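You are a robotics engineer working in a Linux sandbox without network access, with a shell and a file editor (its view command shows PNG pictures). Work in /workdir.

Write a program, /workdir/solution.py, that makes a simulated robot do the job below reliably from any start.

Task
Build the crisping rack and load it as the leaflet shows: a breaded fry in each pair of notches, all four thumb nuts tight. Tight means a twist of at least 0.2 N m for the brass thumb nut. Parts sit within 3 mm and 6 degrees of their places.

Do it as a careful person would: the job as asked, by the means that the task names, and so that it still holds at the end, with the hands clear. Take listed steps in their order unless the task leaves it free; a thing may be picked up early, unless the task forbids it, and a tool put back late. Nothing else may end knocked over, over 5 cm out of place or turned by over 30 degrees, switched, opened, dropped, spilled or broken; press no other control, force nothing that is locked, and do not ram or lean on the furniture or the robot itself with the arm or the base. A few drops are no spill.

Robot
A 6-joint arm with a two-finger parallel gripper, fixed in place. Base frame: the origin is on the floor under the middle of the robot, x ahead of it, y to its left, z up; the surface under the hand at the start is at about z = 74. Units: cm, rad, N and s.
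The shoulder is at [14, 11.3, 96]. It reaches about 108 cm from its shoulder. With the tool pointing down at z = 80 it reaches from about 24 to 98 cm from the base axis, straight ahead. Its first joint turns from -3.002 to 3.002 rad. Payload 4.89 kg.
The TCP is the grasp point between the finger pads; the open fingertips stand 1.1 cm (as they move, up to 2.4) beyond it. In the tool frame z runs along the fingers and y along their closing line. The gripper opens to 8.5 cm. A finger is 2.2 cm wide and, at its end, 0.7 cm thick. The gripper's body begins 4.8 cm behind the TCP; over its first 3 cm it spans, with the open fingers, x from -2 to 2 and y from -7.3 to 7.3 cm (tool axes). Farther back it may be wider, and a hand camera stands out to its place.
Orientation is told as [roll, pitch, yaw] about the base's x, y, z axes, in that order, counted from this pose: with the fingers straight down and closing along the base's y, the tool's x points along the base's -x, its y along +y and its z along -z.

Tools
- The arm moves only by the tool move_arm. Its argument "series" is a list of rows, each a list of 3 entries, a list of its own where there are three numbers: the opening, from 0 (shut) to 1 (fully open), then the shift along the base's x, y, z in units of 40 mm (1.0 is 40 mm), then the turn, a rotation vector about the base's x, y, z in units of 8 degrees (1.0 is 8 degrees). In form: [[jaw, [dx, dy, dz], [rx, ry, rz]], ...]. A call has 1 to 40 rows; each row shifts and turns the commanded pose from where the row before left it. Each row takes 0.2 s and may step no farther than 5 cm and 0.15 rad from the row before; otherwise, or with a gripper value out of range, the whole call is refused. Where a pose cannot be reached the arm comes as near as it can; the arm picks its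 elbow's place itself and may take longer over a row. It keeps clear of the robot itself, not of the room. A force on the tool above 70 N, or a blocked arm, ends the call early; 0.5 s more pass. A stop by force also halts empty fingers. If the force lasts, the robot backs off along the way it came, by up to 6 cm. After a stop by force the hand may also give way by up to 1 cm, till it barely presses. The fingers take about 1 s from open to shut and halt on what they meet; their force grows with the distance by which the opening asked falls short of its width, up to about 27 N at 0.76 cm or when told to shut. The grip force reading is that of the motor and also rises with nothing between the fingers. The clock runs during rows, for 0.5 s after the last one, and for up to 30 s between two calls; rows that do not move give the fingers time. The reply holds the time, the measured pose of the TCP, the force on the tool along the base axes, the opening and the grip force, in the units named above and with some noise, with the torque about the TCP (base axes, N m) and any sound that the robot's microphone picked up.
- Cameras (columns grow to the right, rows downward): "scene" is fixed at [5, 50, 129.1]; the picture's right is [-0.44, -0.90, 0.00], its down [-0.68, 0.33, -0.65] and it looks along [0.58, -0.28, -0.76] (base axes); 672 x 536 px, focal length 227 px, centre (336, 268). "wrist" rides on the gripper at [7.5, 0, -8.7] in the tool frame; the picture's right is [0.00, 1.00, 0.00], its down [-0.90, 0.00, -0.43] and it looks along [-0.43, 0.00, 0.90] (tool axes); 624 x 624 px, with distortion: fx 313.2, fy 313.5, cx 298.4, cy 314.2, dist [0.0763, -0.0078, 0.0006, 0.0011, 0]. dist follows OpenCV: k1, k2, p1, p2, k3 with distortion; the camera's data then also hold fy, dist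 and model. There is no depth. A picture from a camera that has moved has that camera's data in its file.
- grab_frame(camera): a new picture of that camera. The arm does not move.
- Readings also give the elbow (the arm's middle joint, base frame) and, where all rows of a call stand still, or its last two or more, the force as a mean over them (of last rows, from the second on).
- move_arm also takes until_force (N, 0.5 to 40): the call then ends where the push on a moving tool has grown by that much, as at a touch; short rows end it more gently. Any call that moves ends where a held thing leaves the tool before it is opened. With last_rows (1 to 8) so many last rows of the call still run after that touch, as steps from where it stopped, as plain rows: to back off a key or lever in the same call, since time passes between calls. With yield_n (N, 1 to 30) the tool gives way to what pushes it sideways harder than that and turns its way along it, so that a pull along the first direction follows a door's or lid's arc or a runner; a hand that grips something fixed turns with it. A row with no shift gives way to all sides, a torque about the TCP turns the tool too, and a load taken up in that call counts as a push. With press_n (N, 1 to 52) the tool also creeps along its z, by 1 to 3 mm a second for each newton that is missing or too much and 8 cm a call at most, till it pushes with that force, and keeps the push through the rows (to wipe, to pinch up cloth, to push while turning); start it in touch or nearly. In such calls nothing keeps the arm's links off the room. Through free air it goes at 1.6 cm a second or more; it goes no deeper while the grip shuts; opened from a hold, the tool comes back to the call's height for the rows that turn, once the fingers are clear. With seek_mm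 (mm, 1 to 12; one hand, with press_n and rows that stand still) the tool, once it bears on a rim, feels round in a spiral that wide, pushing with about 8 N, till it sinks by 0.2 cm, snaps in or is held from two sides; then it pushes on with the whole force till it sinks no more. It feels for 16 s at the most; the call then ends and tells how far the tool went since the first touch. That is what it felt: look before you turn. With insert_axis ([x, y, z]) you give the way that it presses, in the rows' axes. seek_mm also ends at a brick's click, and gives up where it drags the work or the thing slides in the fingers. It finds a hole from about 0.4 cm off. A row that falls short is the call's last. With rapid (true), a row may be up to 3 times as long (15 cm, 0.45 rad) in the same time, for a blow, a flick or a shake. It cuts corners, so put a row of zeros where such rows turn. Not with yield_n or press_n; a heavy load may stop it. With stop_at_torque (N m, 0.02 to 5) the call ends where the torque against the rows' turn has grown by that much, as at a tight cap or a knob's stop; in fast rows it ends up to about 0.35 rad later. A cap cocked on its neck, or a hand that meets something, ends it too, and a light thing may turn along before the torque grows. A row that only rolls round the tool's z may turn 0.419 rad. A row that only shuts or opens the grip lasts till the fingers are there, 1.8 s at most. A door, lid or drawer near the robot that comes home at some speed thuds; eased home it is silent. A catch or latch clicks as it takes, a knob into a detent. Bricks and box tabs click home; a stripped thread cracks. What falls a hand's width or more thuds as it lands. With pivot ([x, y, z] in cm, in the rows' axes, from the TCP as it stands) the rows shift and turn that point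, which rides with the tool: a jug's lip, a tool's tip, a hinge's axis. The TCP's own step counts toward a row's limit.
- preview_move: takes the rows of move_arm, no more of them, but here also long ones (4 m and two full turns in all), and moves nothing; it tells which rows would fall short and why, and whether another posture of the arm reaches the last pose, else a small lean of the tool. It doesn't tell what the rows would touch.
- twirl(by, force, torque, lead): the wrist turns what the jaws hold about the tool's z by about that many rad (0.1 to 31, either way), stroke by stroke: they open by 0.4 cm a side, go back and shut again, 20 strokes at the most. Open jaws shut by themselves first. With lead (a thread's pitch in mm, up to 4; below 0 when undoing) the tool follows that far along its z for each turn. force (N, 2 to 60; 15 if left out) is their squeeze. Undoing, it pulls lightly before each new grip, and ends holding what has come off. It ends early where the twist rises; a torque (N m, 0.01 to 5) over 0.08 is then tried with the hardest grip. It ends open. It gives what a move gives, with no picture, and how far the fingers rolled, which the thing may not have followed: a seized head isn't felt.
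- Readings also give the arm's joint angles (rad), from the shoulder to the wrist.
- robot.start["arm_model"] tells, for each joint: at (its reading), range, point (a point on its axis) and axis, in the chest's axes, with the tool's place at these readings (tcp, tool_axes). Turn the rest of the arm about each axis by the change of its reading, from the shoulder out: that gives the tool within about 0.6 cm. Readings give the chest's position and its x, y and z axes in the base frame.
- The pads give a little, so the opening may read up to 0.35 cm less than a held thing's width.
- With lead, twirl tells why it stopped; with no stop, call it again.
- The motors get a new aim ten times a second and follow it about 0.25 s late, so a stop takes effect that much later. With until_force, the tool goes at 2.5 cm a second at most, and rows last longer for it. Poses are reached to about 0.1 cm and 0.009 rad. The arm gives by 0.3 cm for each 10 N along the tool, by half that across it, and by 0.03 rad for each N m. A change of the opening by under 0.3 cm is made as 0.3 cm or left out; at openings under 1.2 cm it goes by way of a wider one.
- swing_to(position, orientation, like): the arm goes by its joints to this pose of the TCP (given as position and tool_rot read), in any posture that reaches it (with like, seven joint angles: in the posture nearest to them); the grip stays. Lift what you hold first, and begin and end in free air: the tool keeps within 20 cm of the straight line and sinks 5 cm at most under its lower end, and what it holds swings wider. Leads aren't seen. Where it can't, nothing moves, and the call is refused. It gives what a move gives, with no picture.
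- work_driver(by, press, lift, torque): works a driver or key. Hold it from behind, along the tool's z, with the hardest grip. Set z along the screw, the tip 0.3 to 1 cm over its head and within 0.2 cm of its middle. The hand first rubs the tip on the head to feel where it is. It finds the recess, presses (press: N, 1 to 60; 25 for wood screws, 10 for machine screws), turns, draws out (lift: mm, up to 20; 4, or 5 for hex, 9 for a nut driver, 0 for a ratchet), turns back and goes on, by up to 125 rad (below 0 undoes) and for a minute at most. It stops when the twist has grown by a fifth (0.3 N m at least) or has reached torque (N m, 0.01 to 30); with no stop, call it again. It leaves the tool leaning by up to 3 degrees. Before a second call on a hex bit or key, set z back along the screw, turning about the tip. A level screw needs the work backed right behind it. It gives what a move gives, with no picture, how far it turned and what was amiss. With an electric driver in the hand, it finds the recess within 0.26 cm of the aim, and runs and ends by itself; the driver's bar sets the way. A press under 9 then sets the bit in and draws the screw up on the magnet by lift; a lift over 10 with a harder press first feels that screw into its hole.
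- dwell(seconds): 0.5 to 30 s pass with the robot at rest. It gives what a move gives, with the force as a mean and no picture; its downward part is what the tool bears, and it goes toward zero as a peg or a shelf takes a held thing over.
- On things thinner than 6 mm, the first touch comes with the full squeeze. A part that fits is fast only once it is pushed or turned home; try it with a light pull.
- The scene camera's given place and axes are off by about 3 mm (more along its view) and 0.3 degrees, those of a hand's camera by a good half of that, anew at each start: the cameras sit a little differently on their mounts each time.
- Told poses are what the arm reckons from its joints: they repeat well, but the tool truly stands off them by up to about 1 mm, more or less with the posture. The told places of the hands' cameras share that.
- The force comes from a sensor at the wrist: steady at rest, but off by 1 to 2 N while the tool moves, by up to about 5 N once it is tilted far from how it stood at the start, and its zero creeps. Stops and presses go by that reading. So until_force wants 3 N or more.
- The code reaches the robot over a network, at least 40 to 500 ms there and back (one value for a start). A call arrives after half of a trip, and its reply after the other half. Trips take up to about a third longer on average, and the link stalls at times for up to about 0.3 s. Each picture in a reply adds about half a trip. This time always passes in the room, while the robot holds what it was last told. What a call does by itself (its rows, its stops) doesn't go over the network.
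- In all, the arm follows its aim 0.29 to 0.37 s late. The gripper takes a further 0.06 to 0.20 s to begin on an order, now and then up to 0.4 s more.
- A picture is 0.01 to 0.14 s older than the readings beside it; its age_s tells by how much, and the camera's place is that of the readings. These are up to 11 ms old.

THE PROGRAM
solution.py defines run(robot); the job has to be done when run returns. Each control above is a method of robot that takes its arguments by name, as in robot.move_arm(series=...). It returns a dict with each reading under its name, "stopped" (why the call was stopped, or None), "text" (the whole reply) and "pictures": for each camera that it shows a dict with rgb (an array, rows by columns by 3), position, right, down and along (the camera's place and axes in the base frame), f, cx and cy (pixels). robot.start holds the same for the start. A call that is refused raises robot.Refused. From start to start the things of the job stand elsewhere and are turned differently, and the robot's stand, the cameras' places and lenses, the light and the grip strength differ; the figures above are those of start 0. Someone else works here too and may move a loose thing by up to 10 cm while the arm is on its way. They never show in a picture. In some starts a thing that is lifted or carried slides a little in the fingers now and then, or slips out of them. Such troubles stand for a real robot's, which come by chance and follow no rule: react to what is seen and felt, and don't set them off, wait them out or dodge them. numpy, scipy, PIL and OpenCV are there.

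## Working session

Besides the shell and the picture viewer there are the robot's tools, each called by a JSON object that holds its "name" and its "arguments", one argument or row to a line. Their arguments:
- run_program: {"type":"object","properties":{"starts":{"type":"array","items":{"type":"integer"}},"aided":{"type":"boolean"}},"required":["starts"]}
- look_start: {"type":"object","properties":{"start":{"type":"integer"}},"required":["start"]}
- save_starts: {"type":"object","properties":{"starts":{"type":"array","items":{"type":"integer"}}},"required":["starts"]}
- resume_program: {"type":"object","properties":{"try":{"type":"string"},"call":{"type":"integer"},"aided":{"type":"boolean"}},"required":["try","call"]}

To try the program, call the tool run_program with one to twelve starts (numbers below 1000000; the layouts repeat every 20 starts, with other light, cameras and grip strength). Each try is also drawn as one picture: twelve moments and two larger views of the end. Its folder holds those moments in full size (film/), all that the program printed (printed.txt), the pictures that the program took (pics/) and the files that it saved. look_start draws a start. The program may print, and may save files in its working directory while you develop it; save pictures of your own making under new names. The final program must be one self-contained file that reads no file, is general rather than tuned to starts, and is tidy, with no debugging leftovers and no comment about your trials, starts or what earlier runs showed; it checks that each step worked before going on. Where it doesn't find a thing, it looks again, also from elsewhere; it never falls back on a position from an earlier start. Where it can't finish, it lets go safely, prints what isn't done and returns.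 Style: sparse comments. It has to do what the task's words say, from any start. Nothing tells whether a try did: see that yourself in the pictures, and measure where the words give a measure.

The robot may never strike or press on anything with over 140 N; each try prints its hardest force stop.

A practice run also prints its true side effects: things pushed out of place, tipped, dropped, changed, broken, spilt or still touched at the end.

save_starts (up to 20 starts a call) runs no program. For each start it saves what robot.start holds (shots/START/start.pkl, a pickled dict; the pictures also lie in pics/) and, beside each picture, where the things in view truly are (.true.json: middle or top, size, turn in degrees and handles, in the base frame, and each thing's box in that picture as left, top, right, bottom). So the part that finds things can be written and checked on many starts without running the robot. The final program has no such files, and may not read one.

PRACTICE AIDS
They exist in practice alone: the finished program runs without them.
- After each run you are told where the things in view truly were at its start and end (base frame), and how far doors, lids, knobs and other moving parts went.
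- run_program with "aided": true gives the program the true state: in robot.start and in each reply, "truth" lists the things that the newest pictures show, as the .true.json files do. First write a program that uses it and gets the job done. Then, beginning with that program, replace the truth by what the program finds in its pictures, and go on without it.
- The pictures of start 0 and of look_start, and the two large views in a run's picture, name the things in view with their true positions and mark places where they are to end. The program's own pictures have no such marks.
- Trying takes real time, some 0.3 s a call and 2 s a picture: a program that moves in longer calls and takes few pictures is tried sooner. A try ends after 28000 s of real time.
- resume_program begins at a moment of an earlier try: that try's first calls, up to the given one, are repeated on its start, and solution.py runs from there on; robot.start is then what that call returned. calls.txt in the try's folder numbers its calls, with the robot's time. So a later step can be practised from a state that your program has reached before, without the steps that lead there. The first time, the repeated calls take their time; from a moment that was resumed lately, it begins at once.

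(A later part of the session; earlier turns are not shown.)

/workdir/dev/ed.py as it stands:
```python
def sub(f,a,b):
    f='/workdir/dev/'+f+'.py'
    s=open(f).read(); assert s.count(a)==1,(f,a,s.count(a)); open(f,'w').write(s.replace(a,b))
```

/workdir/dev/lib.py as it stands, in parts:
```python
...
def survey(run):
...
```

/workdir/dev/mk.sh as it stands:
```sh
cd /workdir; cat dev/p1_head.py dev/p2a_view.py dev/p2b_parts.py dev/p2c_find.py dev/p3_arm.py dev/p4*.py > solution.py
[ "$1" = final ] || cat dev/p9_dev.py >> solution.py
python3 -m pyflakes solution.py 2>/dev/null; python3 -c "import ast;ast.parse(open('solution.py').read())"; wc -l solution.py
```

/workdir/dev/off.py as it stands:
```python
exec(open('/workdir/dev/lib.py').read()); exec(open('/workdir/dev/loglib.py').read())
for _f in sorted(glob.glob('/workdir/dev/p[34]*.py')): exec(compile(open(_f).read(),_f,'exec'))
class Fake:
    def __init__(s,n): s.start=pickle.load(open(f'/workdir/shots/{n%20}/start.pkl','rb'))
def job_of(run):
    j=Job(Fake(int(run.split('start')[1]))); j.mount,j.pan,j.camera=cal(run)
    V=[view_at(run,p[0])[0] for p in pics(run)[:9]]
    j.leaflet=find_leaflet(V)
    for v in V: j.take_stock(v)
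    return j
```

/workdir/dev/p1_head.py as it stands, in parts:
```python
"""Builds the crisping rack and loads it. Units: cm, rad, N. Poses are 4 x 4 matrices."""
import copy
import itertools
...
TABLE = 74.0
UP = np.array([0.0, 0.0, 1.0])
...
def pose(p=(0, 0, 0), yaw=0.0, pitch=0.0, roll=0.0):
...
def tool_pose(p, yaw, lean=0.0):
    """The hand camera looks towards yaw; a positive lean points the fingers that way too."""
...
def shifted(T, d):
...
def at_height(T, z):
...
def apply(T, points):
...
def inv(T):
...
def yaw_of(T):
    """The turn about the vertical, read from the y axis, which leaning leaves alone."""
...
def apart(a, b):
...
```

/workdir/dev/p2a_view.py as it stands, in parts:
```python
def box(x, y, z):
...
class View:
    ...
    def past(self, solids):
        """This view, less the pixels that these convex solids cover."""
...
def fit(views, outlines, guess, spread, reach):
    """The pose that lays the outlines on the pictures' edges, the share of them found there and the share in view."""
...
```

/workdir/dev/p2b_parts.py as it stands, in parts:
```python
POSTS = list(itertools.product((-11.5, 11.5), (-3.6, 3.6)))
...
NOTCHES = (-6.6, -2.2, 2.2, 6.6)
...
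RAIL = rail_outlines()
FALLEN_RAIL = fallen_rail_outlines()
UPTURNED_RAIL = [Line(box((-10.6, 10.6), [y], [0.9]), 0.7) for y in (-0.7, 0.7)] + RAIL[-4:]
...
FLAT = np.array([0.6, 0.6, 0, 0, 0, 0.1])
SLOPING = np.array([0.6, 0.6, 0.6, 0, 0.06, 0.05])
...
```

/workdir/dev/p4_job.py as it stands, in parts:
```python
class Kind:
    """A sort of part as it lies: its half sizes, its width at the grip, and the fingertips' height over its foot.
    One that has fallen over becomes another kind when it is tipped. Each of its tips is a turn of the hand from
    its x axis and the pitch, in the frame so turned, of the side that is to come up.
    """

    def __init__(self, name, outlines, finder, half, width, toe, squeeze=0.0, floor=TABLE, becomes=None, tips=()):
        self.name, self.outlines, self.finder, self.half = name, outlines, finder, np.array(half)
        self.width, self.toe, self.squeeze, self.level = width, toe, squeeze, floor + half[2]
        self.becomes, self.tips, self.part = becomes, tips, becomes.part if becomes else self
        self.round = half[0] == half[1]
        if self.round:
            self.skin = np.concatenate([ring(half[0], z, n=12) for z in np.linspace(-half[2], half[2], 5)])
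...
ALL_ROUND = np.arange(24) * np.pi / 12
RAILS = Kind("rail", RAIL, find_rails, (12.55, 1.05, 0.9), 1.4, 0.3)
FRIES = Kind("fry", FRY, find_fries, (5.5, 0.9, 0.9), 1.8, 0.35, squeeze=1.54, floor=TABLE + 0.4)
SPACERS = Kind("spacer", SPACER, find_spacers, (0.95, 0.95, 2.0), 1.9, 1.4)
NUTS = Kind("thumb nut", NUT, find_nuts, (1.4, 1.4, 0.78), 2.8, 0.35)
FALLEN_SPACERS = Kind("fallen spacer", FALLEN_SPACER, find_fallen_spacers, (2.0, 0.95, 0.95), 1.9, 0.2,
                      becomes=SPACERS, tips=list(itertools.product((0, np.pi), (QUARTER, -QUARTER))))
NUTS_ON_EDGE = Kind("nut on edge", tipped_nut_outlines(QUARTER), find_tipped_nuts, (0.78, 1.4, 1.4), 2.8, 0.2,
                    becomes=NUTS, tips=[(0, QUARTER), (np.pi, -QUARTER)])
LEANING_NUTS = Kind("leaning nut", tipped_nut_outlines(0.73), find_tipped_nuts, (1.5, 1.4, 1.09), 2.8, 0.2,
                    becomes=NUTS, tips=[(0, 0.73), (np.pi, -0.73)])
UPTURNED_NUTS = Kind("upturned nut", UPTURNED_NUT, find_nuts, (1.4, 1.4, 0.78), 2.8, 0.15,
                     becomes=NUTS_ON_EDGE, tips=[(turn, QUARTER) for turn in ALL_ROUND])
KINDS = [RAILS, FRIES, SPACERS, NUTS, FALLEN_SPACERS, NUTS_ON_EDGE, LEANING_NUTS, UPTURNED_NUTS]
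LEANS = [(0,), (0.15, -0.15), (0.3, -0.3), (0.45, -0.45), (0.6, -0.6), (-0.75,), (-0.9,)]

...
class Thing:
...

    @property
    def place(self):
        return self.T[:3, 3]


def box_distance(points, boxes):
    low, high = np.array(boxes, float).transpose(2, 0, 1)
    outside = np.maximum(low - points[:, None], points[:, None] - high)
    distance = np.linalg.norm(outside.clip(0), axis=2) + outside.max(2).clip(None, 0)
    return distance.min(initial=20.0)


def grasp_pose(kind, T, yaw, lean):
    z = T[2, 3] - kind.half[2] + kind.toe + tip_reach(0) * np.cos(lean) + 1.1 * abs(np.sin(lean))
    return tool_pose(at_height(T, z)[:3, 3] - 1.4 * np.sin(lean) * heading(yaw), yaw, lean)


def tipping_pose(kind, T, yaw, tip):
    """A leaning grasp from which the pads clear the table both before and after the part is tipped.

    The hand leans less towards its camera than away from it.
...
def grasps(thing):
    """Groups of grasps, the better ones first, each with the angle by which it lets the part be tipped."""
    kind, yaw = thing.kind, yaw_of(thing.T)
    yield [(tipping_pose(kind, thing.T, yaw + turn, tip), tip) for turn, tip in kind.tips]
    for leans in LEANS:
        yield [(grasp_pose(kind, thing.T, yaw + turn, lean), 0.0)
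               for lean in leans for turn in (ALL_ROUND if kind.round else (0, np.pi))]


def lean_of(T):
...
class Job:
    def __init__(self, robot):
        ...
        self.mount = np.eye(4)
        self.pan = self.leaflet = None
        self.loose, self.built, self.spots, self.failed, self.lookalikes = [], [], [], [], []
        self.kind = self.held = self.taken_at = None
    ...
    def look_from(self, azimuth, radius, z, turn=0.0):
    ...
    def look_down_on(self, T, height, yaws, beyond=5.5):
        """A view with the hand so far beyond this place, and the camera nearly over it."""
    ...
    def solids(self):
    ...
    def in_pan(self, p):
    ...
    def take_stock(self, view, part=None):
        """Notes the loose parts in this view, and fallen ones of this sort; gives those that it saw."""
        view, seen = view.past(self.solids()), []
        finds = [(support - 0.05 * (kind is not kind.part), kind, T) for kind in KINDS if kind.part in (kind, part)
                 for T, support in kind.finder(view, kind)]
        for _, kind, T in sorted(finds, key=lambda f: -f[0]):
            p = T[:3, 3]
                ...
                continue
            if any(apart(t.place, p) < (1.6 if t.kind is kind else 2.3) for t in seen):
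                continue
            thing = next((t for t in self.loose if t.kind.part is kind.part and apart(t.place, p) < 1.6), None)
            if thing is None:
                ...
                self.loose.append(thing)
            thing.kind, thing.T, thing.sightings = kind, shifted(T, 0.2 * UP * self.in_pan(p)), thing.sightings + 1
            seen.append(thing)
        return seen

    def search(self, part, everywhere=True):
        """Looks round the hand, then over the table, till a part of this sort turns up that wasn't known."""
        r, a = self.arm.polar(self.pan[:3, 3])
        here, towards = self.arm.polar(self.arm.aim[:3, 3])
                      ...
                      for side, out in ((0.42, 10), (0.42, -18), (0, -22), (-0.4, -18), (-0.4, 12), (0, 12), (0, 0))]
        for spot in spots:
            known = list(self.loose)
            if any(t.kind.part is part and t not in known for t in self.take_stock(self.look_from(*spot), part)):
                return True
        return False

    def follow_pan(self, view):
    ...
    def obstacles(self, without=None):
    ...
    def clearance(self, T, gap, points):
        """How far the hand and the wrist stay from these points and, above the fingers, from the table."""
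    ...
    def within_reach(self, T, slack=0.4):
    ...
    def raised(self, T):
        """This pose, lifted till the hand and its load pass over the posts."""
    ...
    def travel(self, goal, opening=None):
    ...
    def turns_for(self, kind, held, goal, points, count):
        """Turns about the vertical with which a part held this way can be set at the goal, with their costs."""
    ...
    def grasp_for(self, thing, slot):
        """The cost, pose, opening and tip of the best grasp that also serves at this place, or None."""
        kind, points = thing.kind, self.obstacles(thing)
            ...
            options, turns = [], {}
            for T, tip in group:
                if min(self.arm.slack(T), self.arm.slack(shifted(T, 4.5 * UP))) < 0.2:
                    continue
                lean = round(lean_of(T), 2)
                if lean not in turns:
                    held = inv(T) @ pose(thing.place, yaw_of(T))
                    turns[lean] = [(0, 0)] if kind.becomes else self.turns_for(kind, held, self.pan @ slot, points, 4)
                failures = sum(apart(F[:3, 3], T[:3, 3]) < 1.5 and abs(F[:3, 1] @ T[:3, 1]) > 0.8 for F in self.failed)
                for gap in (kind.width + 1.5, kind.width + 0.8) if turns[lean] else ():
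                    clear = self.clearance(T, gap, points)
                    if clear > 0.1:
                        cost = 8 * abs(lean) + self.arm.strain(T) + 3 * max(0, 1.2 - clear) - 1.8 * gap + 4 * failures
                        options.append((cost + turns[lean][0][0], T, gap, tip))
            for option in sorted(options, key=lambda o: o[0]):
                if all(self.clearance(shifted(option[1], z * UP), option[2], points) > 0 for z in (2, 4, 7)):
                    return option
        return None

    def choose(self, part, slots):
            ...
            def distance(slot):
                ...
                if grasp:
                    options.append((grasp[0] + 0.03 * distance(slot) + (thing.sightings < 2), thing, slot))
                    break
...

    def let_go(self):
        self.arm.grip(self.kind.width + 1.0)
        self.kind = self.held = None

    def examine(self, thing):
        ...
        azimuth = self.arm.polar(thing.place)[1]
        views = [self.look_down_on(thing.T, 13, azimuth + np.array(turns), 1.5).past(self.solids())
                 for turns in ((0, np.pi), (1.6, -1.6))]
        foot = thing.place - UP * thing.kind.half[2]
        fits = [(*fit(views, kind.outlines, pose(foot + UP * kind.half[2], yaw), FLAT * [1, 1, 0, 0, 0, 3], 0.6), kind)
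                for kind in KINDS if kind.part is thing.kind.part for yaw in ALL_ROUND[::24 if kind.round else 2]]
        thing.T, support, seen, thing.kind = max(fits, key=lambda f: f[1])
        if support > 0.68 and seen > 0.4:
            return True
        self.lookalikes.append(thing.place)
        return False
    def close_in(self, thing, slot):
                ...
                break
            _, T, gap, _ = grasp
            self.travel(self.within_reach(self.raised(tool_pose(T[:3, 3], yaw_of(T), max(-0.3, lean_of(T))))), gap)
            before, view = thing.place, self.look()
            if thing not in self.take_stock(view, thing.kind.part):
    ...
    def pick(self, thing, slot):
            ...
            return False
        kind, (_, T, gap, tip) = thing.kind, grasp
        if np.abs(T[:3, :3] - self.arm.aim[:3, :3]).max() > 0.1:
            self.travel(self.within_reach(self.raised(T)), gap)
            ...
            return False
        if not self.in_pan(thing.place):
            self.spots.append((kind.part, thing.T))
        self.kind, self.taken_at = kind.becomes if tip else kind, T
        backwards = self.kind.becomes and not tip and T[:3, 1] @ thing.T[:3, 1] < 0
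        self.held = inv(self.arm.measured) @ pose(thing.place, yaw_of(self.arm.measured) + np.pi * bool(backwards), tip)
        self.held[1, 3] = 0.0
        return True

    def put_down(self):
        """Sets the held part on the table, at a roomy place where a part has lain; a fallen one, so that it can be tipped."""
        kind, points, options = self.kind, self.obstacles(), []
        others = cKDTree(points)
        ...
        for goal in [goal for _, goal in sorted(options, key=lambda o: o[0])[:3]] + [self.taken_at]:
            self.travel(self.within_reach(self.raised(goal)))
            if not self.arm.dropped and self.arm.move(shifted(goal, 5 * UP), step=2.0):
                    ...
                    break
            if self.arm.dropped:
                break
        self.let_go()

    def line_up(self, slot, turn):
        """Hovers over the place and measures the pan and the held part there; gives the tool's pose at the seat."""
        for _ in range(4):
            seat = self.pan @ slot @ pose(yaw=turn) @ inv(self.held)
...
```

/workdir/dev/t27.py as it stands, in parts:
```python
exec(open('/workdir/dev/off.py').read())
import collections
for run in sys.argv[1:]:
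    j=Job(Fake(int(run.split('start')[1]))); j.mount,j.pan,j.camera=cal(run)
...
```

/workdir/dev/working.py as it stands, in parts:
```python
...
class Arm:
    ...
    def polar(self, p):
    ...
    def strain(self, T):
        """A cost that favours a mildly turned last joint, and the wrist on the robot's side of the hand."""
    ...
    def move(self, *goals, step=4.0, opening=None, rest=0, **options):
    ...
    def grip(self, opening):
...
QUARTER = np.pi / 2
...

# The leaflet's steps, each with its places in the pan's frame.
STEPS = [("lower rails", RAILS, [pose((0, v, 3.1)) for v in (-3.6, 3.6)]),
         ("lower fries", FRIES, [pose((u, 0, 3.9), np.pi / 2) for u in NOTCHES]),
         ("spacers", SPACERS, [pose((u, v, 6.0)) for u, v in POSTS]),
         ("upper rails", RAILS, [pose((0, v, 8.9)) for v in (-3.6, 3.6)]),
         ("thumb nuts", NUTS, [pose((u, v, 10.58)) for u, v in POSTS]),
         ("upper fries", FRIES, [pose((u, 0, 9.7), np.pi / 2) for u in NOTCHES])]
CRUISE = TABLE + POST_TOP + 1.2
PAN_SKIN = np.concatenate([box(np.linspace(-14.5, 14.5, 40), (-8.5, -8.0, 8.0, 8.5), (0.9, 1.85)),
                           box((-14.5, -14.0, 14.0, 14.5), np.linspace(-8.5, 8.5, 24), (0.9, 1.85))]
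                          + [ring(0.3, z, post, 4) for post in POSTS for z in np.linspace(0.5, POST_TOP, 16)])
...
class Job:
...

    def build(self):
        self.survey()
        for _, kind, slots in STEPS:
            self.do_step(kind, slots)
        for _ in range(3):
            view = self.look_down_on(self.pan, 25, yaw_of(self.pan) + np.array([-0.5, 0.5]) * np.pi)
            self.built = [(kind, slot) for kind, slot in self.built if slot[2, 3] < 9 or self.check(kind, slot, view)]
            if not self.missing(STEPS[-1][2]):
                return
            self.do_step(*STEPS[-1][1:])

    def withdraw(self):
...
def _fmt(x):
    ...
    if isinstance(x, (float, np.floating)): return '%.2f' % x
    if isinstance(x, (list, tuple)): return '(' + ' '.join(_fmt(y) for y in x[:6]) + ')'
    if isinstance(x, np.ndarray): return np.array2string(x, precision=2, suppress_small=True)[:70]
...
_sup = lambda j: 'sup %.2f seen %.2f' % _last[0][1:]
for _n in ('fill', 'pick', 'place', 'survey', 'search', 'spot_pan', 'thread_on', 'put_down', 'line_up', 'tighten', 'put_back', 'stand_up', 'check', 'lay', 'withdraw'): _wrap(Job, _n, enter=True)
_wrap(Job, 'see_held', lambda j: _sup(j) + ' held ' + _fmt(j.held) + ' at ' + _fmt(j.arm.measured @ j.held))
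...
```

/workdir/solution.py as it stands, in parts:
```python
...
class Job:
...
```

```bash
cd /workdir; cat > /tmp/e2.py <<'E'
exec(open('/workdir/dev/ed.py').read())
sub('p4_job','''    its x axis and the pitch, in the frame so turned, of the side that is to come up.
    """

    def __init__(self, name, outlines, finder, half, width, toe, squeeze=0.0, floor=TABLE, becomes=None, tips=()):
        self.name, self.outlines, self.finder, self.half = name, outlines, finder, np.array(half)
        self.width, self.toe, self.squeeze, self.level = width, toe, squeeze, floor + half[2]
        self.becomes, self.tips, self.part = becomes, tips, becomes.part if becomes else self
        self.round = half[0] == half[1]
''','''    its x axis and the pitch, in the frame so turned, of the side that is to come up. A rail is rolled about its
    length instead, till it topples by itself. Doubt is a handicap for outlines that fit other kinds too.
    """

    def __init__(self, name, outlines, finder, half, width, toe, squeeze=0.0, floor=TABLE,
                 becomes=None, tips=(), roll=None, doubt=0.0):
        self.name, self.outlines, self.finder, self.half = name, outlines, finder, np.array(half)
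        self.width, self.toe, self.squeeze, self.level = width, toe, squeeze, floor + half[2]
        self.becomes, self.tips, self.roll, self.doubt = becomes, tips, roll, doubt
        self.part = becomes.part if becomes else self
        self.round, self.long = half[0] == half[1], half[0] > 10
''')
sub('p4_job','''KINDS = [RAILS, FRIES, SPACERS, NUTS, FALLEN_SPACERS, NUTS_ON_EDGE, LEANING_NUTS, UPTURNED_NUTS]
''','''TOPPLING_RAILS = Kind("toppling rail", None, None, (12.55, 1.4, 1.35), 1.8, 0.0, becomes=RAILS)
STRAY_RAILS = Kind("stray rail", RAIL, find_stray_rails, (12.55, 1.05, 0.9), 1.4, 0.5, becomes=RAILS, roll=0.0, doubt=0.05)
FALLEN_RAILS = Kind("fallen rail", FALLEN_RAIL, find_stray_rails, (12.55, 0.9, 1.05), 1.8, 1.0,
                    becomes=TOPPLING_RAILS, roll=0.92)
UPTURNED_RAILS = Kind("upturned rail", UPTURNED_RAIL, find_stray_rails, (12.55, 1.05, 0.9), 1.4, 0.9,
                      becomes=TOPPLING_RAILS, roll=0.98, doubt=0.25)
KINDS = [RAILS, FRIES, SPACERS, NUTS, FALLEN_SPACERS, NUTS_ON_EDGE, LEANING_NUTS, UPTURNED_NUTS,
         STRAY_RAILS, FALLEN_RAILS, UPTURNED_RAILS]
''')
sub('p4_job','''    @property
    def place(self):
        return self.T[:3, 3]
''','''    @property
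    def place(self):
        return self.T[:3, 3]

    def update(self, kind, T):
        if kind is STRAY_RAILS and abs(T[2, 3] - kind.level) + 11.5 * abs(T[2, 0]) < 0.4:
            kind, T = RAILS, at_height(pose(T[:3, 3], yaw_of(T)), kind.level)
        self.kind, self.T, self.sightings = kind, T, self.sightings + 1

    def shuts_out(self, kind, T):
        """Whether a part of this kind can't lie at that pose as well."""
        if kind.long and self.kind.long:
            ends = apply(inv(self.T) @ T, [(-8, 0, 0), (8, 0, 0)])
            return np.abs(ends[:, 1]).max() < 1.5 and abs(ends[:, 0].mean()) < 20
        return apart(self.place, T[:3, 3]) < (1.6 if kind is self.kind else 2.3)


# A grasp: the tool's pose and opening, and the kind and pose that the part is taken as.
Grasp = collections.namedtuple("Grasp", "cost tool gap kind frame")
''')
sub('p1_head','import copy','import collections\nimport copy')
sub('p4_job','''    """Groups of grasps, the better ones first, each with the angle by which it lets the part be tipped."""
    kind, yaw = thing.kind, yaw_of(thing.T)
    yield [(tipping_pose(kind, thing.T, yaw + turn, tip), tip) for turn, tip in kind.tips]
    for leans in LEANS:
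        yield [(grasp_pose(kind, thing.T, yaw + turn, lean), 0.0)
               for lean in leans for turn in (ALL_ROUND if kind.round else (0, np.pi))]
''','''    """Groups of tool poses, the better ones first, each with the kind and pose that the part is then taken as."""
    kind, T, yaw = thing.kind, thing.T, yaw_of(thing.T)
    yield [(tipping_pose(kind, T, yaw + turn, tip), kind.becomes, T @ pose(yaw=turn, pitch=tip)) for turn, tip in kind.tips]
    for offsets, leans in itertools.product([(0,), (-4.4, 4.4), (-8.8, 8.8)] if kind.long else [(0,)], LEANS):
        yield [(grasp_pose(kind, T @ pose((x, 0, 0)), yaw + turn, lean), kind if kind.roll is None else kind.becomes,
                T @ pose(yaw=turn * kind.round, roll=-(kind.roll or 0)))
               for x in offsets for lean in leans for turn in (ALL_ROUND if kind.round else (0, np.pi))]
''')
sub('p4_job','''        self.pan = self.leaflet = None
        self.loose, self.built, self.spots, self.failed, self.lookalikes = [], [], [], [], []''','''        self.pan = self.leaflet = self.table = None
        self.loose, self.built, self.failed, self.lookalikes = [], [], [], []''')
sub('p4_job','''        view, seen = view.past(self.solids()), []
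        finds = [(support - 0.05 * (kind is not kind.part), kind, T) for kind in KINDS if kind.part in (kind, part)
                 for T, support in kind.finder(view, kind)]
''','''        clear, seen = view.past(self.solids()), []
        built = [Thing(kind, self.pan @ slot) for kind, slot in self.built if kind.long]
        finds = [(support - kind.doubt - 0.05 * (kind is not kind.part), kind, T)
                 for kind in KINDS if kind.part in (kind, part)
                 for T, support in kind.finder(view if kind.long and kind.becomes else clear, kind)]
''')
sub('p4_job','''            if any(apart(t.place, p) < (1.6 if t.kind is kind else 2.3) for t in seen):
                continue
''','''            if any(t.shuts_out(kind, T) for t in seen + [t for t in built if abs(t.place[2] - p[2]) < 1.5]):
                continue
''')
sub('p4_job','''            thing.kind, thing.T, thing.sightings = kind, shifted(T, 0.2 * UP * self.in_pan(p)), thing.sightings + 1
            seen.append(thing)
''','''            thing.update(kind, shifted(T, 0.2 * UP * self.in_pan(p)))
            seen.append(thing)
            if kind.part is not FRIES and not kind.becomes and not self.in_pan(p):
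                self.table = np.r_[self.table, apply(T, kind.skin)[:, :2]]
''')
sub('p4_job','''self.pan = self.leaflet = self.table = None''','''self.pan = self.leaflet = None
        self.table = np.zeros((0, 2))''')
sub('p4_job','''        """Looks round the hand, then over the table, till a part of this sort turns up that wasn't known."""
''','''        """Looks round the hand, then over the table, till the known parts of this sort have changed."""
''')
sub('p4_job','''        for spot in spots:
            known = list(self.loose)
            if any(t.kind.part is part and t not in known for t in self.take_stock(self.look_from(*spot), part)):
                return True
        return False
''','''        known, seen = list(self.loose), []
        for spot in spots:
            seen += self.take_stock(self.look_from(*spot), part)
            if any(t.kind.part is part and t not in known for t in seen):
                return True
        if everywhere:
            self.loose = [t for t in self.loose if t in seen]
        return len(self.loose) < len(known)
''')
sub('p4_job','''        """The cost, pose, opening and tip of the best grasp that also serves at this place, or None."""''','''        """The best grasp that also serves at this place, or None."""''')
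sub('p4_job','''            for T, tip in group:''','''            for T, taken_as, frame in group:''')
sub('p4_job','''                lean = round(lean_of(T), 2)
                if lean not in turns:
                    held = inv(T) @ pose(thing.place, yaw_of(T))
                    turns[lean] = [(0, 0)] if kind.becomes else self.turns_for(kind, held, self.pan @ slot, points, 4)
''','''                held = inv(T) @ frame
                hold = tuple(held[:3].round(2).flat)
                if hold not in turns:
                    turns[hold] = [(0, 0)] if kind.becomes else self.turns_for(kind, held, self.pan @ slot, points, 4)
''')
sub('p4_job','''if turns[lean] else ():''','''if turns[hold] else ():''')
sub('p4_job','''                        cost = 8 * abs(lean) + self.arm.strain(T) + 3 * max(0, 1.2 - clear) - 1.8 * gap + 4 * failures
                        options.append((cost + turns[lean][0][0], T, gap, tip))
            for option in sorted(options, key=lambda o: o[0]):
                if all(self.clearance(shifted(option[1], z * UP), option[2], points) > 0 for z in (2, 4, 7)):
                    return option
''','''                        cost = 8 * abs(lean_of(T)) + self.arm.strain(T) + 3 * max(0, 1.2 - clear) - 1.8 * gap + 4 * failures
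                        cost += turns[hold][0][0] + 0.5 * abs(held[0, 3]) * kind.long
                        options.append(Grasp(cost, T, gap, taken_as, frame))
            for grasp in sorted(options, key=lambda g: g.cost):
                if all(self.clearance(shifted(grasp.tool, z * UP), grasp.gap, points) > 0 for z in (2, 4, 7)):
                    return grasp
''')
sub('p4_job','''                failures = sum(apart(F[:3, 3], T[:3, 3]) < 1.5 and abs(F[:3, 1] @ T[:3, 1]) > 0.8 for F in self.failed)
''','''                failures = sum(apart(F[:3, 3], T[:3, 3]) < 1.5 and abs(F[:3, 1] @ T[:3, 1]) > 0.8 for F in self.failed)
                if failures > 1 and kind.long:
                    continue
''')
sub('p4_job','''                    options.append((grasp[0] + 0.03 * distance(slot) + (thing.sightings < 2), thing, slot))''',
'''                    astray = bool(thing.kind.becomes) + self.in_pan(thing.place)
                    options.append((grasp.cost + 0.03 * distance(slot) + (thing.sightings < 2) - 12 * astray, thing, slot))''')
sub('p4_job','''    def let_go(self):
        self.arm.grip(self.kind.width + 1.0)
''','''    def let_go(self, opening):
        self.arm.grip(opening)
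''')
sub('p4_job','''                self.let_go()
                return True''','''                self.let_go(kind.width + 1.0)
                return True''')
sub('p4_job','''        views = [self.look_down_on(thing.T, 13, azimuth + np.array(turns), 1.5).past(self.solids())
                 for turns in ((0, np.pi), (1.6, -1.6))]
        foot = thing.place - UP * thing.kind.half[2]
        fits = [(*fit(views, kind.outlines, pose(foot + UP * kind.half[2], yaw), FLAT * [1, 1, 0, 0, 0, 3], 0.6), kind)
                for kind in KINDS if kind.part is thing.kind.part for yaw in ALL_ROUND[::24 if kind.round else 2]]
        thing.T, support, seen, thing.kind = max(fits, key=lambda f: f[1])
        if support > 0.68 and seen > 0.4:
            return True
''','''        views = [self.look_down_on(thing.T, 13 + 2 * thing.kind.long, azimuth + np.array(turns), 1.5)
                 for turns in ((0, np.pi), (1.6, -1.6))]
        kinds, foot = [kind for kind in KINDS if kind.part is thing.kind.part], thing.place - UP * thing.kind.half[2]
        if thing.kind.long:
            spread, starts = SLOPING, [(thing.kind, thing.T)]
            starts += [(kind, T) for kind in kinds[1:] for view in views
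                       for T, _ in kind.finder(view, kind) if thing.shuts_out(kind, T)]
        else:
            spread, views = FLAT * [1, 1, 0, 0, 0, 3], [view.past(self.solids()) for view in views]
            starts = [(kind, pose(foot + UP * kind.half[2], yaw))
                      for kind in kinds for yaw in ALL_ROUND[::24 if kind.round else 2]]
        T, support, seen, kind = max(((*fit(views, kind.outlines, T, spread, 0.6), kind) for kind, T in starts),
                                     key=lambda f: f[1] - f[3].doubt)
        if support > 0.68 and seen > 0.4:
            thing.update(kind, T)
            return True
''')
sub('p4_job','''            _, T, gap, _ = grasp
            self.travel(self.within_reach(self.raised(tool_pose(T[:3, 3], yaw_of(T), max(-0.3, lean_of(T))))), gap)
''','''            T = grasp.tool
            self.travel(self.within_reach(self.raised(tool_pose(T[:3, 3], yaw_of(T), max(-0.3, lean_of(T))))), grasp.gap)
''')
sub('p4_job','''        kind, (_, T, gap, tip) = thing.kind, grasp
''','''        kind, T, gap = thing.kind, grasp.tool, grasp.gap
''')
sub('p4_job','''        if np.abs(T[:3, :3] - self.arm.aim[:3, :3]).max() > 0.1:''','''        if np.abs(T[:3, :3] - self.arm.aim[:3, :3]).max() > 0.1 or kind.becomes:''')
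sub('p4_job','''        if not self.in_pan(thing.place):
            self.spots.append((kind.part, thing.T))
        self.kind, self.taken_at = kind.becomes if tip else kind, T
        backwards = self.kind.becomes and not tip and T[:3, 1] @ thing.T[:3, 1] < 0
        self.held = inv(self.arm.measured) @ pose(thing.place, yaw_of(self.arm.measured) + np.pi * bool(backwards), tip)
        self.held[1, 3] = 0.0
        return True
''','''        self.kind, self.taken_at, self.held = grasp.kind, T, inv(T) @ grasp.frame
        self.held[:3, 3] = apply(inv(self.arm.measured), thing.place) * (1, 0, 1)
        return True

    def free_places(self, points):
        """Poses for the held part on the stretch of table where parts have lain, the roomy and handy ones first."""
        kind, area, others, places = self.kind, Delaunay(self.table), cKDTree(points), []
        middles = box(*np.linspace(area.min_bound, area.max_bound, 40).T, [kind.level])
        for yaw in ALL_ROUND[:12 if kind.long else 1]:
            skins = middles[:, None] + apply(pose(yaw=yaw), kind.skin)
            inside = (area.find_simplex(0.8 * skins[..., :2] + 0.2 * middles[:, None, :2]) >= 0).all(1)
            for p, room in zip(middles[inside], others.query(skins[inside], distance_upper_bound=8)[0].min(1)):
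                if room > 0.8:
                    cost = 0.3 * abs(self.arm.polar(p)[0] - 56) + 0.05 * apart(p, self.arm.aim[:3, 3]) - 1.5 * min(room, 8)
                    places.append((cost, pose(p, yaw)))
        return [T for _, T in sorted(places, key=lambda place: place[0])]

    def resting_poses(self):
        """Tool poses that set the held part down; one that is still to be tipped, so that it can be."""
        kind, points, tried = self.kind, self.obstacles(), []
        for spot in self.free_places(points) if kind is not FRIES else ():
            if len(tried) < 3 and all(apart(spot[:3, 3], p) > 3 for p in tried):
                for _, turn in self.turns_for(kind, self.held, spot, points, 12):
                    grasp = kind.tips and self.grasp_for(Thing(kind, spot @ pose(yaw=turn)), None)
                    if not kind.tips or grasp and grasp.kind is not kind:
                        tried.append(spot[:3, 3])
                        yield spot @ pose(yaw=turn) @ inv(self.held)
                        break
        yield self.taken_at
''')
s=open('/workdir/dev/p4_job.py').read()
a=s.index('    def put_down(self):'); b=s.index('            self.travel(self.within_reach(self.raised(goal)))')
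s=s[:a]+'''    def put_down(self):
        for goal in self.resting_poses():
'''+s[b:]
open('/workdir/dev/p4_job.py','w').write(s)
sub('p4_job','''            if self.arm.dropped:
                break
        self.let_go()
''','''            if self.arm.dropped:
                break
        if self.kind is TOPPLING_RAILS:
            self.arm.move(shifted(self.arm.aim, 0.3 * UP))
        self.let_go(self.arm.gap + 0.8)
        self.arm.move(self.arm.aim @ pose((0, 0, -4)), step=1.0)
''')
E
python3 /tmp/e2.py; sh dev/mk.sh; grep -n "def fill" -A22 dev/p4_job.py
```

```text
1549 solution.py
614:    def fill(self, part, slots):
615-        """Puts one part in one of these places, and gives that place."""
616-        for _ in range(16):
617-            thing, slot = self.choose(part, slots)
618-            if thing is None:
619-                if not self.search(part):
620-                    raise Trouble(f"no {part.name} is to be seen where the hand can take it")
621-                continue
622-            if self.pick(thing, slot) and thing.kind is part and self.place(slot):
623-                self.rise()
624-                if self.check(part, slot, None if part is FRIES else self.look()):
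625-                    return slot
626-            elif self.kind and not self.arm.dropped and self.arm.gap > part.width - 0.5:
627-                self.put_down()
628-            self.kind = self.held = None
629-            self.last_try = self.arm.aim[:3, 3]
630-            self.search(part, everywhere=False)
631-        raise Trouble(f"a {part.name} would not go into its place")
632-
633-    def missing(self, slots):
634-        return [slot for slot in slots if not any(slot is filled for _, filled in self.built)]
635-
636-    def do_step(self, kind, slots):
```

```bash
cd /workdir; cat > /tmp/e3.py <<'E'
exec(open('/workdir/dev/ed.py').read())
sub('p4_job','''            if kind.part is not FRIES and not kind.becomes and not self.in_pan(p):
                self.table = np.r_[self.table, apply(T, kind.skin)[:, :2]]
''','''            if thing.sightings == 2 and kind in (RAILS, SPACERS, NUTS):
                self.table.append(apply(T, kind.skin))
''')
sub('p4_job','''        self.table = np.zeros((0, 2))
        self.loose, self.built, self.failed, self.lookalikes = [], [], [], []''','''        self.loose, self.built, self.table, self.failed, self.lookalikes = [], [], [], [], []''')
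sub('p4_job','''        kind, area, others, places = self.kind, Delaunay(self.table), cKDTree(points), []
''','''        kind, others, places = self.kind, cKDTree(points), []
        area = Delaunay(np.concatenate(self.table + [apply(self.pan, PAN_SKIN)])[:, :2])
''')
sub('p4_job','''                if room > 0.8:''','''                if room > 0.8 and not self.in_pan(p):''')
sub('p4_job','''self.loose = [t for t in self.loose if t in seen]''','''self.loose = [t for t in self.loose if t in seen or t.kind.part is not part]''')
sub('p4_job','''        for _ in range(16):
            thing, slot = self.choose(part, slots)
''','''        knocked = False
        for _ in range(16):
            if knocked and not any(self.in_pan(t.place) for t in self.loose):
                knocked = False
                self.review(LOWER_FRIES)
            thing, slot = self.choose(part, slots)
''')
sub('p4_job','''            elif self.kind and not self.arm.dropped and self.arm.gap > part.width - 0.5:
                self.put_down()
            self.kind = self.held = None
            self.last_try = self.arm.aim[:3, 3]
            self.search(part, everywhere=False)
''','''            elif self.kind and not self.arm.dropped and self.arm.gap > part.width - 0.5:
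                self.put_down()
            lost, self.kind, self.last_try = self.kind is not None, None, self.arm.aim[:3, 3]
            knocked |= lost and not self.missing(LOWER_FRIES) and len(self.missing(UPPER_RAILS)) == 2
            self.search(part, everywhere=lost)
''')
sub('p4_job','''    def build(self):
        self.survey()
        for _, kind, slots in STEPS:
            self.do_step(kind, slots)
        for _ in range(3):
            view = self.look_down_on(self.pan, 25, yaw_of(self.pan) + np.array([-0.5, 0.5]) * np.pi)
            self.built = [(kind, slot) for kind, slot in self.built if slot[2, 3] < 9 or self.check(kind, slot, view)]
            if not self.missing(STEPS[-1][2]):
                return
            self.do_step(*STEPS[-1][1:])
''','''    def review(self, fries):
        """Checks this layer of fries and the nuts once more, and lays a fry anew that is out of place."""
        for _ in range(3):
            view = self.look_down_on(self.pan, 25, yaw_of(self.pan) + np.array([-0.5, 0.5]) * np.pi)
            self.built = [(kind, slot) for kind, slot in self.built
                          if slot[2, 3] < fries[0][2, 3] or self.check(kind, slot, view)]
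            if not self.missing(fries):
                return
            self.do_step(FRIES, fries)

    def build(self):
        self.survey()
        for _, kind, slots in STEPS:
            self.do_step(kind, slots)
        self.review(UPPER_FRIES)
''')
sub('p4_job','if slot[2, 3] < fries[0][2, 3] or self.check','if kind is SPACERS or slot[2, 3] < fries[0][2, 3] or self.check')
sub('p4_job','''# The leaflet's steps, each with its places in the pan's frame.
STEPS = [("lower rails", RAILS, [pose((0, v, 3.1)) for v in (-3.6, 3.6)]),
         ("lower fries", FRIES, [pose((u, 0, 3.9), np.pi / 2) for u in NOTCHES]),
         ("spacers", SPACERS, [pose((u, v, 6.0)) for u, v in POSTS]),
         ("upper rails", RAILS, [pose((0, v, 8.9)) for v in (-3.6, 3.6)]),
         ("thumb nuts", NUTS, [pose((u, v, 10.58)) for u, v in POSTS]),
         ("upper fries", FRIES, [pose((u, 0, 9.7), np.pi / 2) for u in NOTCHES])]
''','''# The leaflet's steps, each with its places in the pan's frame.
LOWER_RAILS, UPPER_RAILS = ([pose((0, v, z)) for v in (-3.6, 3.6)] for z in (3.1, 8.9))
LOWER_FRIES, UPPER_FRIES = ([pose((u, 0, z), QUARTER) for u in NOTCHES] for z in (3.9, 9.7))
STEPS = [("lower rails", RAILS, LOWER_RAILS),
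         ("lower fries", FRIES, LOWER_FRIES),
         ("spacers", SPACERS, [pose((u, v, 6.0)) for u, v in POSTS]),
         ("upper rails", RAILS, UPPER_RAILS),
         ("thumb nuts", NUTS, [pose((u, v, 10.58)) for u, v in POSTS]),
         ("upper fries", FRIES, UPPER_FRIES)]
''')
sub('p4_job','''        self.arm.grip(opening)
        self.kind = self.held = None''','''        self.arm.grip(opening)
        self.kind = None''')
sub('p9_dev',"'put_back', 'stand_up', ","'review', ")
sub('p9_dev',"    if isinstance(x, (list, tuple))","    if isinstance(x, Grasp): return 'grasp(%.2f %s %.1f %s)' % (x.cost, _fmt(x.tool), x.gap, x.kind.name)\n    if isinstance(x, (list, tuple))")
E
python3 /tmp/e3.py; sh dev/mk.sh
cat > dev/t40.py <<'E'
exec(open('/workdir/dev/off.py').read())
# feasibility of rolling places with all other parts still on the table
for run in ['026_start%d'%s for s in (0,1,2,4,5,7,8,9,10,14,15,17)][int(sys.argv[1])::2]:
    j=job_of(run); line=run
    for t in [t for t in j.loose if t.kind is RAILS]:
        for kind,turn in ((FALLEN_RAILS,0),(FALLEN_RAILS,np.pi)):
            j.loose.remove(t); f=Thing(kind,at_height(t.T,kind.level)@pose(yaw=turn)); j.kind=None
            t0=time.time(); g=j.grasp_for(f,None)
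            if g is None: line+=' nograsp'
            else:
                j.kind,j.held,j.taken_at=g.kind,inv(g.tool)@g.frame,None; j.arm.aim=g.tool
                P=next(j.resting_poses())
                line+=' [%s %.0fs]'%('none' if P is None else 'r%.0f c%.1f'%(j.arm.polar(P[:3,3])[0],j.clearance(P,2.8,j.obstacles())),time.time()-t0)
            j.loose.append(t)
    print(line,flush=True)
E
export OMP_NUM_THREADS=1; (python3 dev/t40.py 0 & python3 dev/t40.py 1; wait)
```

```text
1561 solution.py
026_start1 [r63 c1.4 0s] [r63 c1.4 1s] [r56 c0.1 1s] [r55 c0.7 1s] [r48 c0.4 1s] [r56 c0.8 1s] [r58 c0.5 1s] [r58 c0.6 1s]
026_start0 [r69 c0.1 1s] [r69 c0.1 1s] [r60 c0.3 1s] [r62 c0.3 1s] [r61 c0.4 1s] [r48 c0.7 1s] [r62 c0.3 1s] [r60 c0.3 1s]
026_start4 [r56 c0.6 1s] [r56 c0.1 1s] [r54 c0.3 0s] [r59 c1.3 1s] [r56 c0.6 1s] [r56 c0.1 0s] [r56 c0.6 0s] [r56 c0.1 0s]
026_start2 [r64 c0.1 1s] [r64 c0.1 1s] [r64 c0.1 1s] [r64 c0.1 1s] [r64 c0.1 1s] [r64 c0.1 1s] [r60 c0.8 1s] [r60 c1.7 1s]
026_start7 [r81 c0.4 0s] [r81 c0.4 0s] [r58 c1.7 1s] [r58 c1.7 0s] [r58 c1.7 1s] [r58 c1.7 1s] [r58 c1.7 0s] [r58 c1.7 0s]
026_start5 [r54 c0.6 1s] [r54 c0.6 1s] [r54 c0.2 1s] [r54 c0.2 1s] [r54 c0.2 1s] [r54 c0.2 1s] [r54 c0.2 1s] [r54 c0.2 1s]
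026_start9 [r78 c0.8 1s] [r79 c1.2 1s] [r61 c0.8 1s] [r61 c0.8 1s] [r53 c0.7 1s] [r55 c0.4 1s] [r49 c0.1 1s] [r49 c0.1 1s]
026_start8 [r63 c1.7 0s] [r58 c0.6 0s] [r63 c1.7 0s] [r58 c0.6 1s] [r63 c1.7 0s] [r58 c0.6 0s] [r63 c1.7 0s] [r58 c0.6 0s]
026_start14 [r66 c0.4 1s] [r66 c0.4 1s] [r48 c0.3 1s] [r48 c0.3 1s] [r55 c0.4 1s] [r55 c0.4 1s] [r55 c0.3 1s] [r55 c0.3 1s]
026_start10 [r65 c1.7 1s] [r65 c1.7 1s] [r55 c0.5 0s] [r55 c0.5 1s] [r57 c0.9 1s] [r57 c0.9 1s] [r57 c0.9 1s] [r57 c0.9 1s]
026_start15 [r59 c1.4 0s] [r59 c1.7 0s] [r56 c0.3 1s] [r48 c1.7 0s] [r53 c0.1 1s] [r48 c1.7 1s] [r56 c0.3 1s] [r48 c1.7 0s]
026_start17 [r66 c1.7 0s] [r66 c1.7 0s] [r56 c0.3 1s] [r56 c0.3 1s] [r56 c0.3 1s] [r56 c0.6 1s] [r51 c0.2 1s] [r51 c0.2 1s]
```

```bash
cd /workdir; cat > dev/exp8.py <<'E'

_line_up = Job.line_up
_state = {}
def _lu(job, slot, turn):
    rng = _state.setdefault('rng', np.random.default_rng(int(abs(job.robot.start["position"][0]) * 1000) + SEED))
    key = len(job.built)
    if job.kind is RAILS and key not in _state and key in (0, 1, 10):
        _state[key] = 1
        start = job.arm.aim
        over_pan = rng.random() < (0.25, 0.35, 0.6)[min(key, 2)]
        job.rise()
        if over_pan:
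            seat = job.pan @ pose((rng.uniform(-7, 7), rng.uniform(-7, 7), 9), rng.uniform(-0.5, 0.5) + turn) @ inv(job.held)
            job.travel(job.raised(job.within_reach(seat)))
        else:
            T = shifted(start, UP * rng.uniform(6, 9)) @ pose(roll=rng.choice([-1, 1]) * rng.uniform(0.4, 0.75))
            T = pose(T[:3, 3], rng.uniform(-0.25, 0.25)) @ pose(-T[:3, 3]) @ T
            job.arm.move(T, step=2.0)
        job.arm.grip(5.0)
        here = job.arm.aim
        job.arm.move(tool_pose(here[:3, 3] + 3 * UP, yaw_of(here)))
        job.arm.grip(0.0)
        _log('DROP', over_pan)
        return None
    return _line_up(job, slot, turn)
Job.line_up = _lu
def _build(job):
    job.survey()
    for _, kind, slots in STEPS[:3]:
        job.do_step(kind, slots)
    job.built.append((RAILS, job.fill(RAILS, UPPER_RAILS)))
Job.build = _build
SEED = 1
E
cat dev/exp8.py >> solution.py
```

```text
(no output)
```

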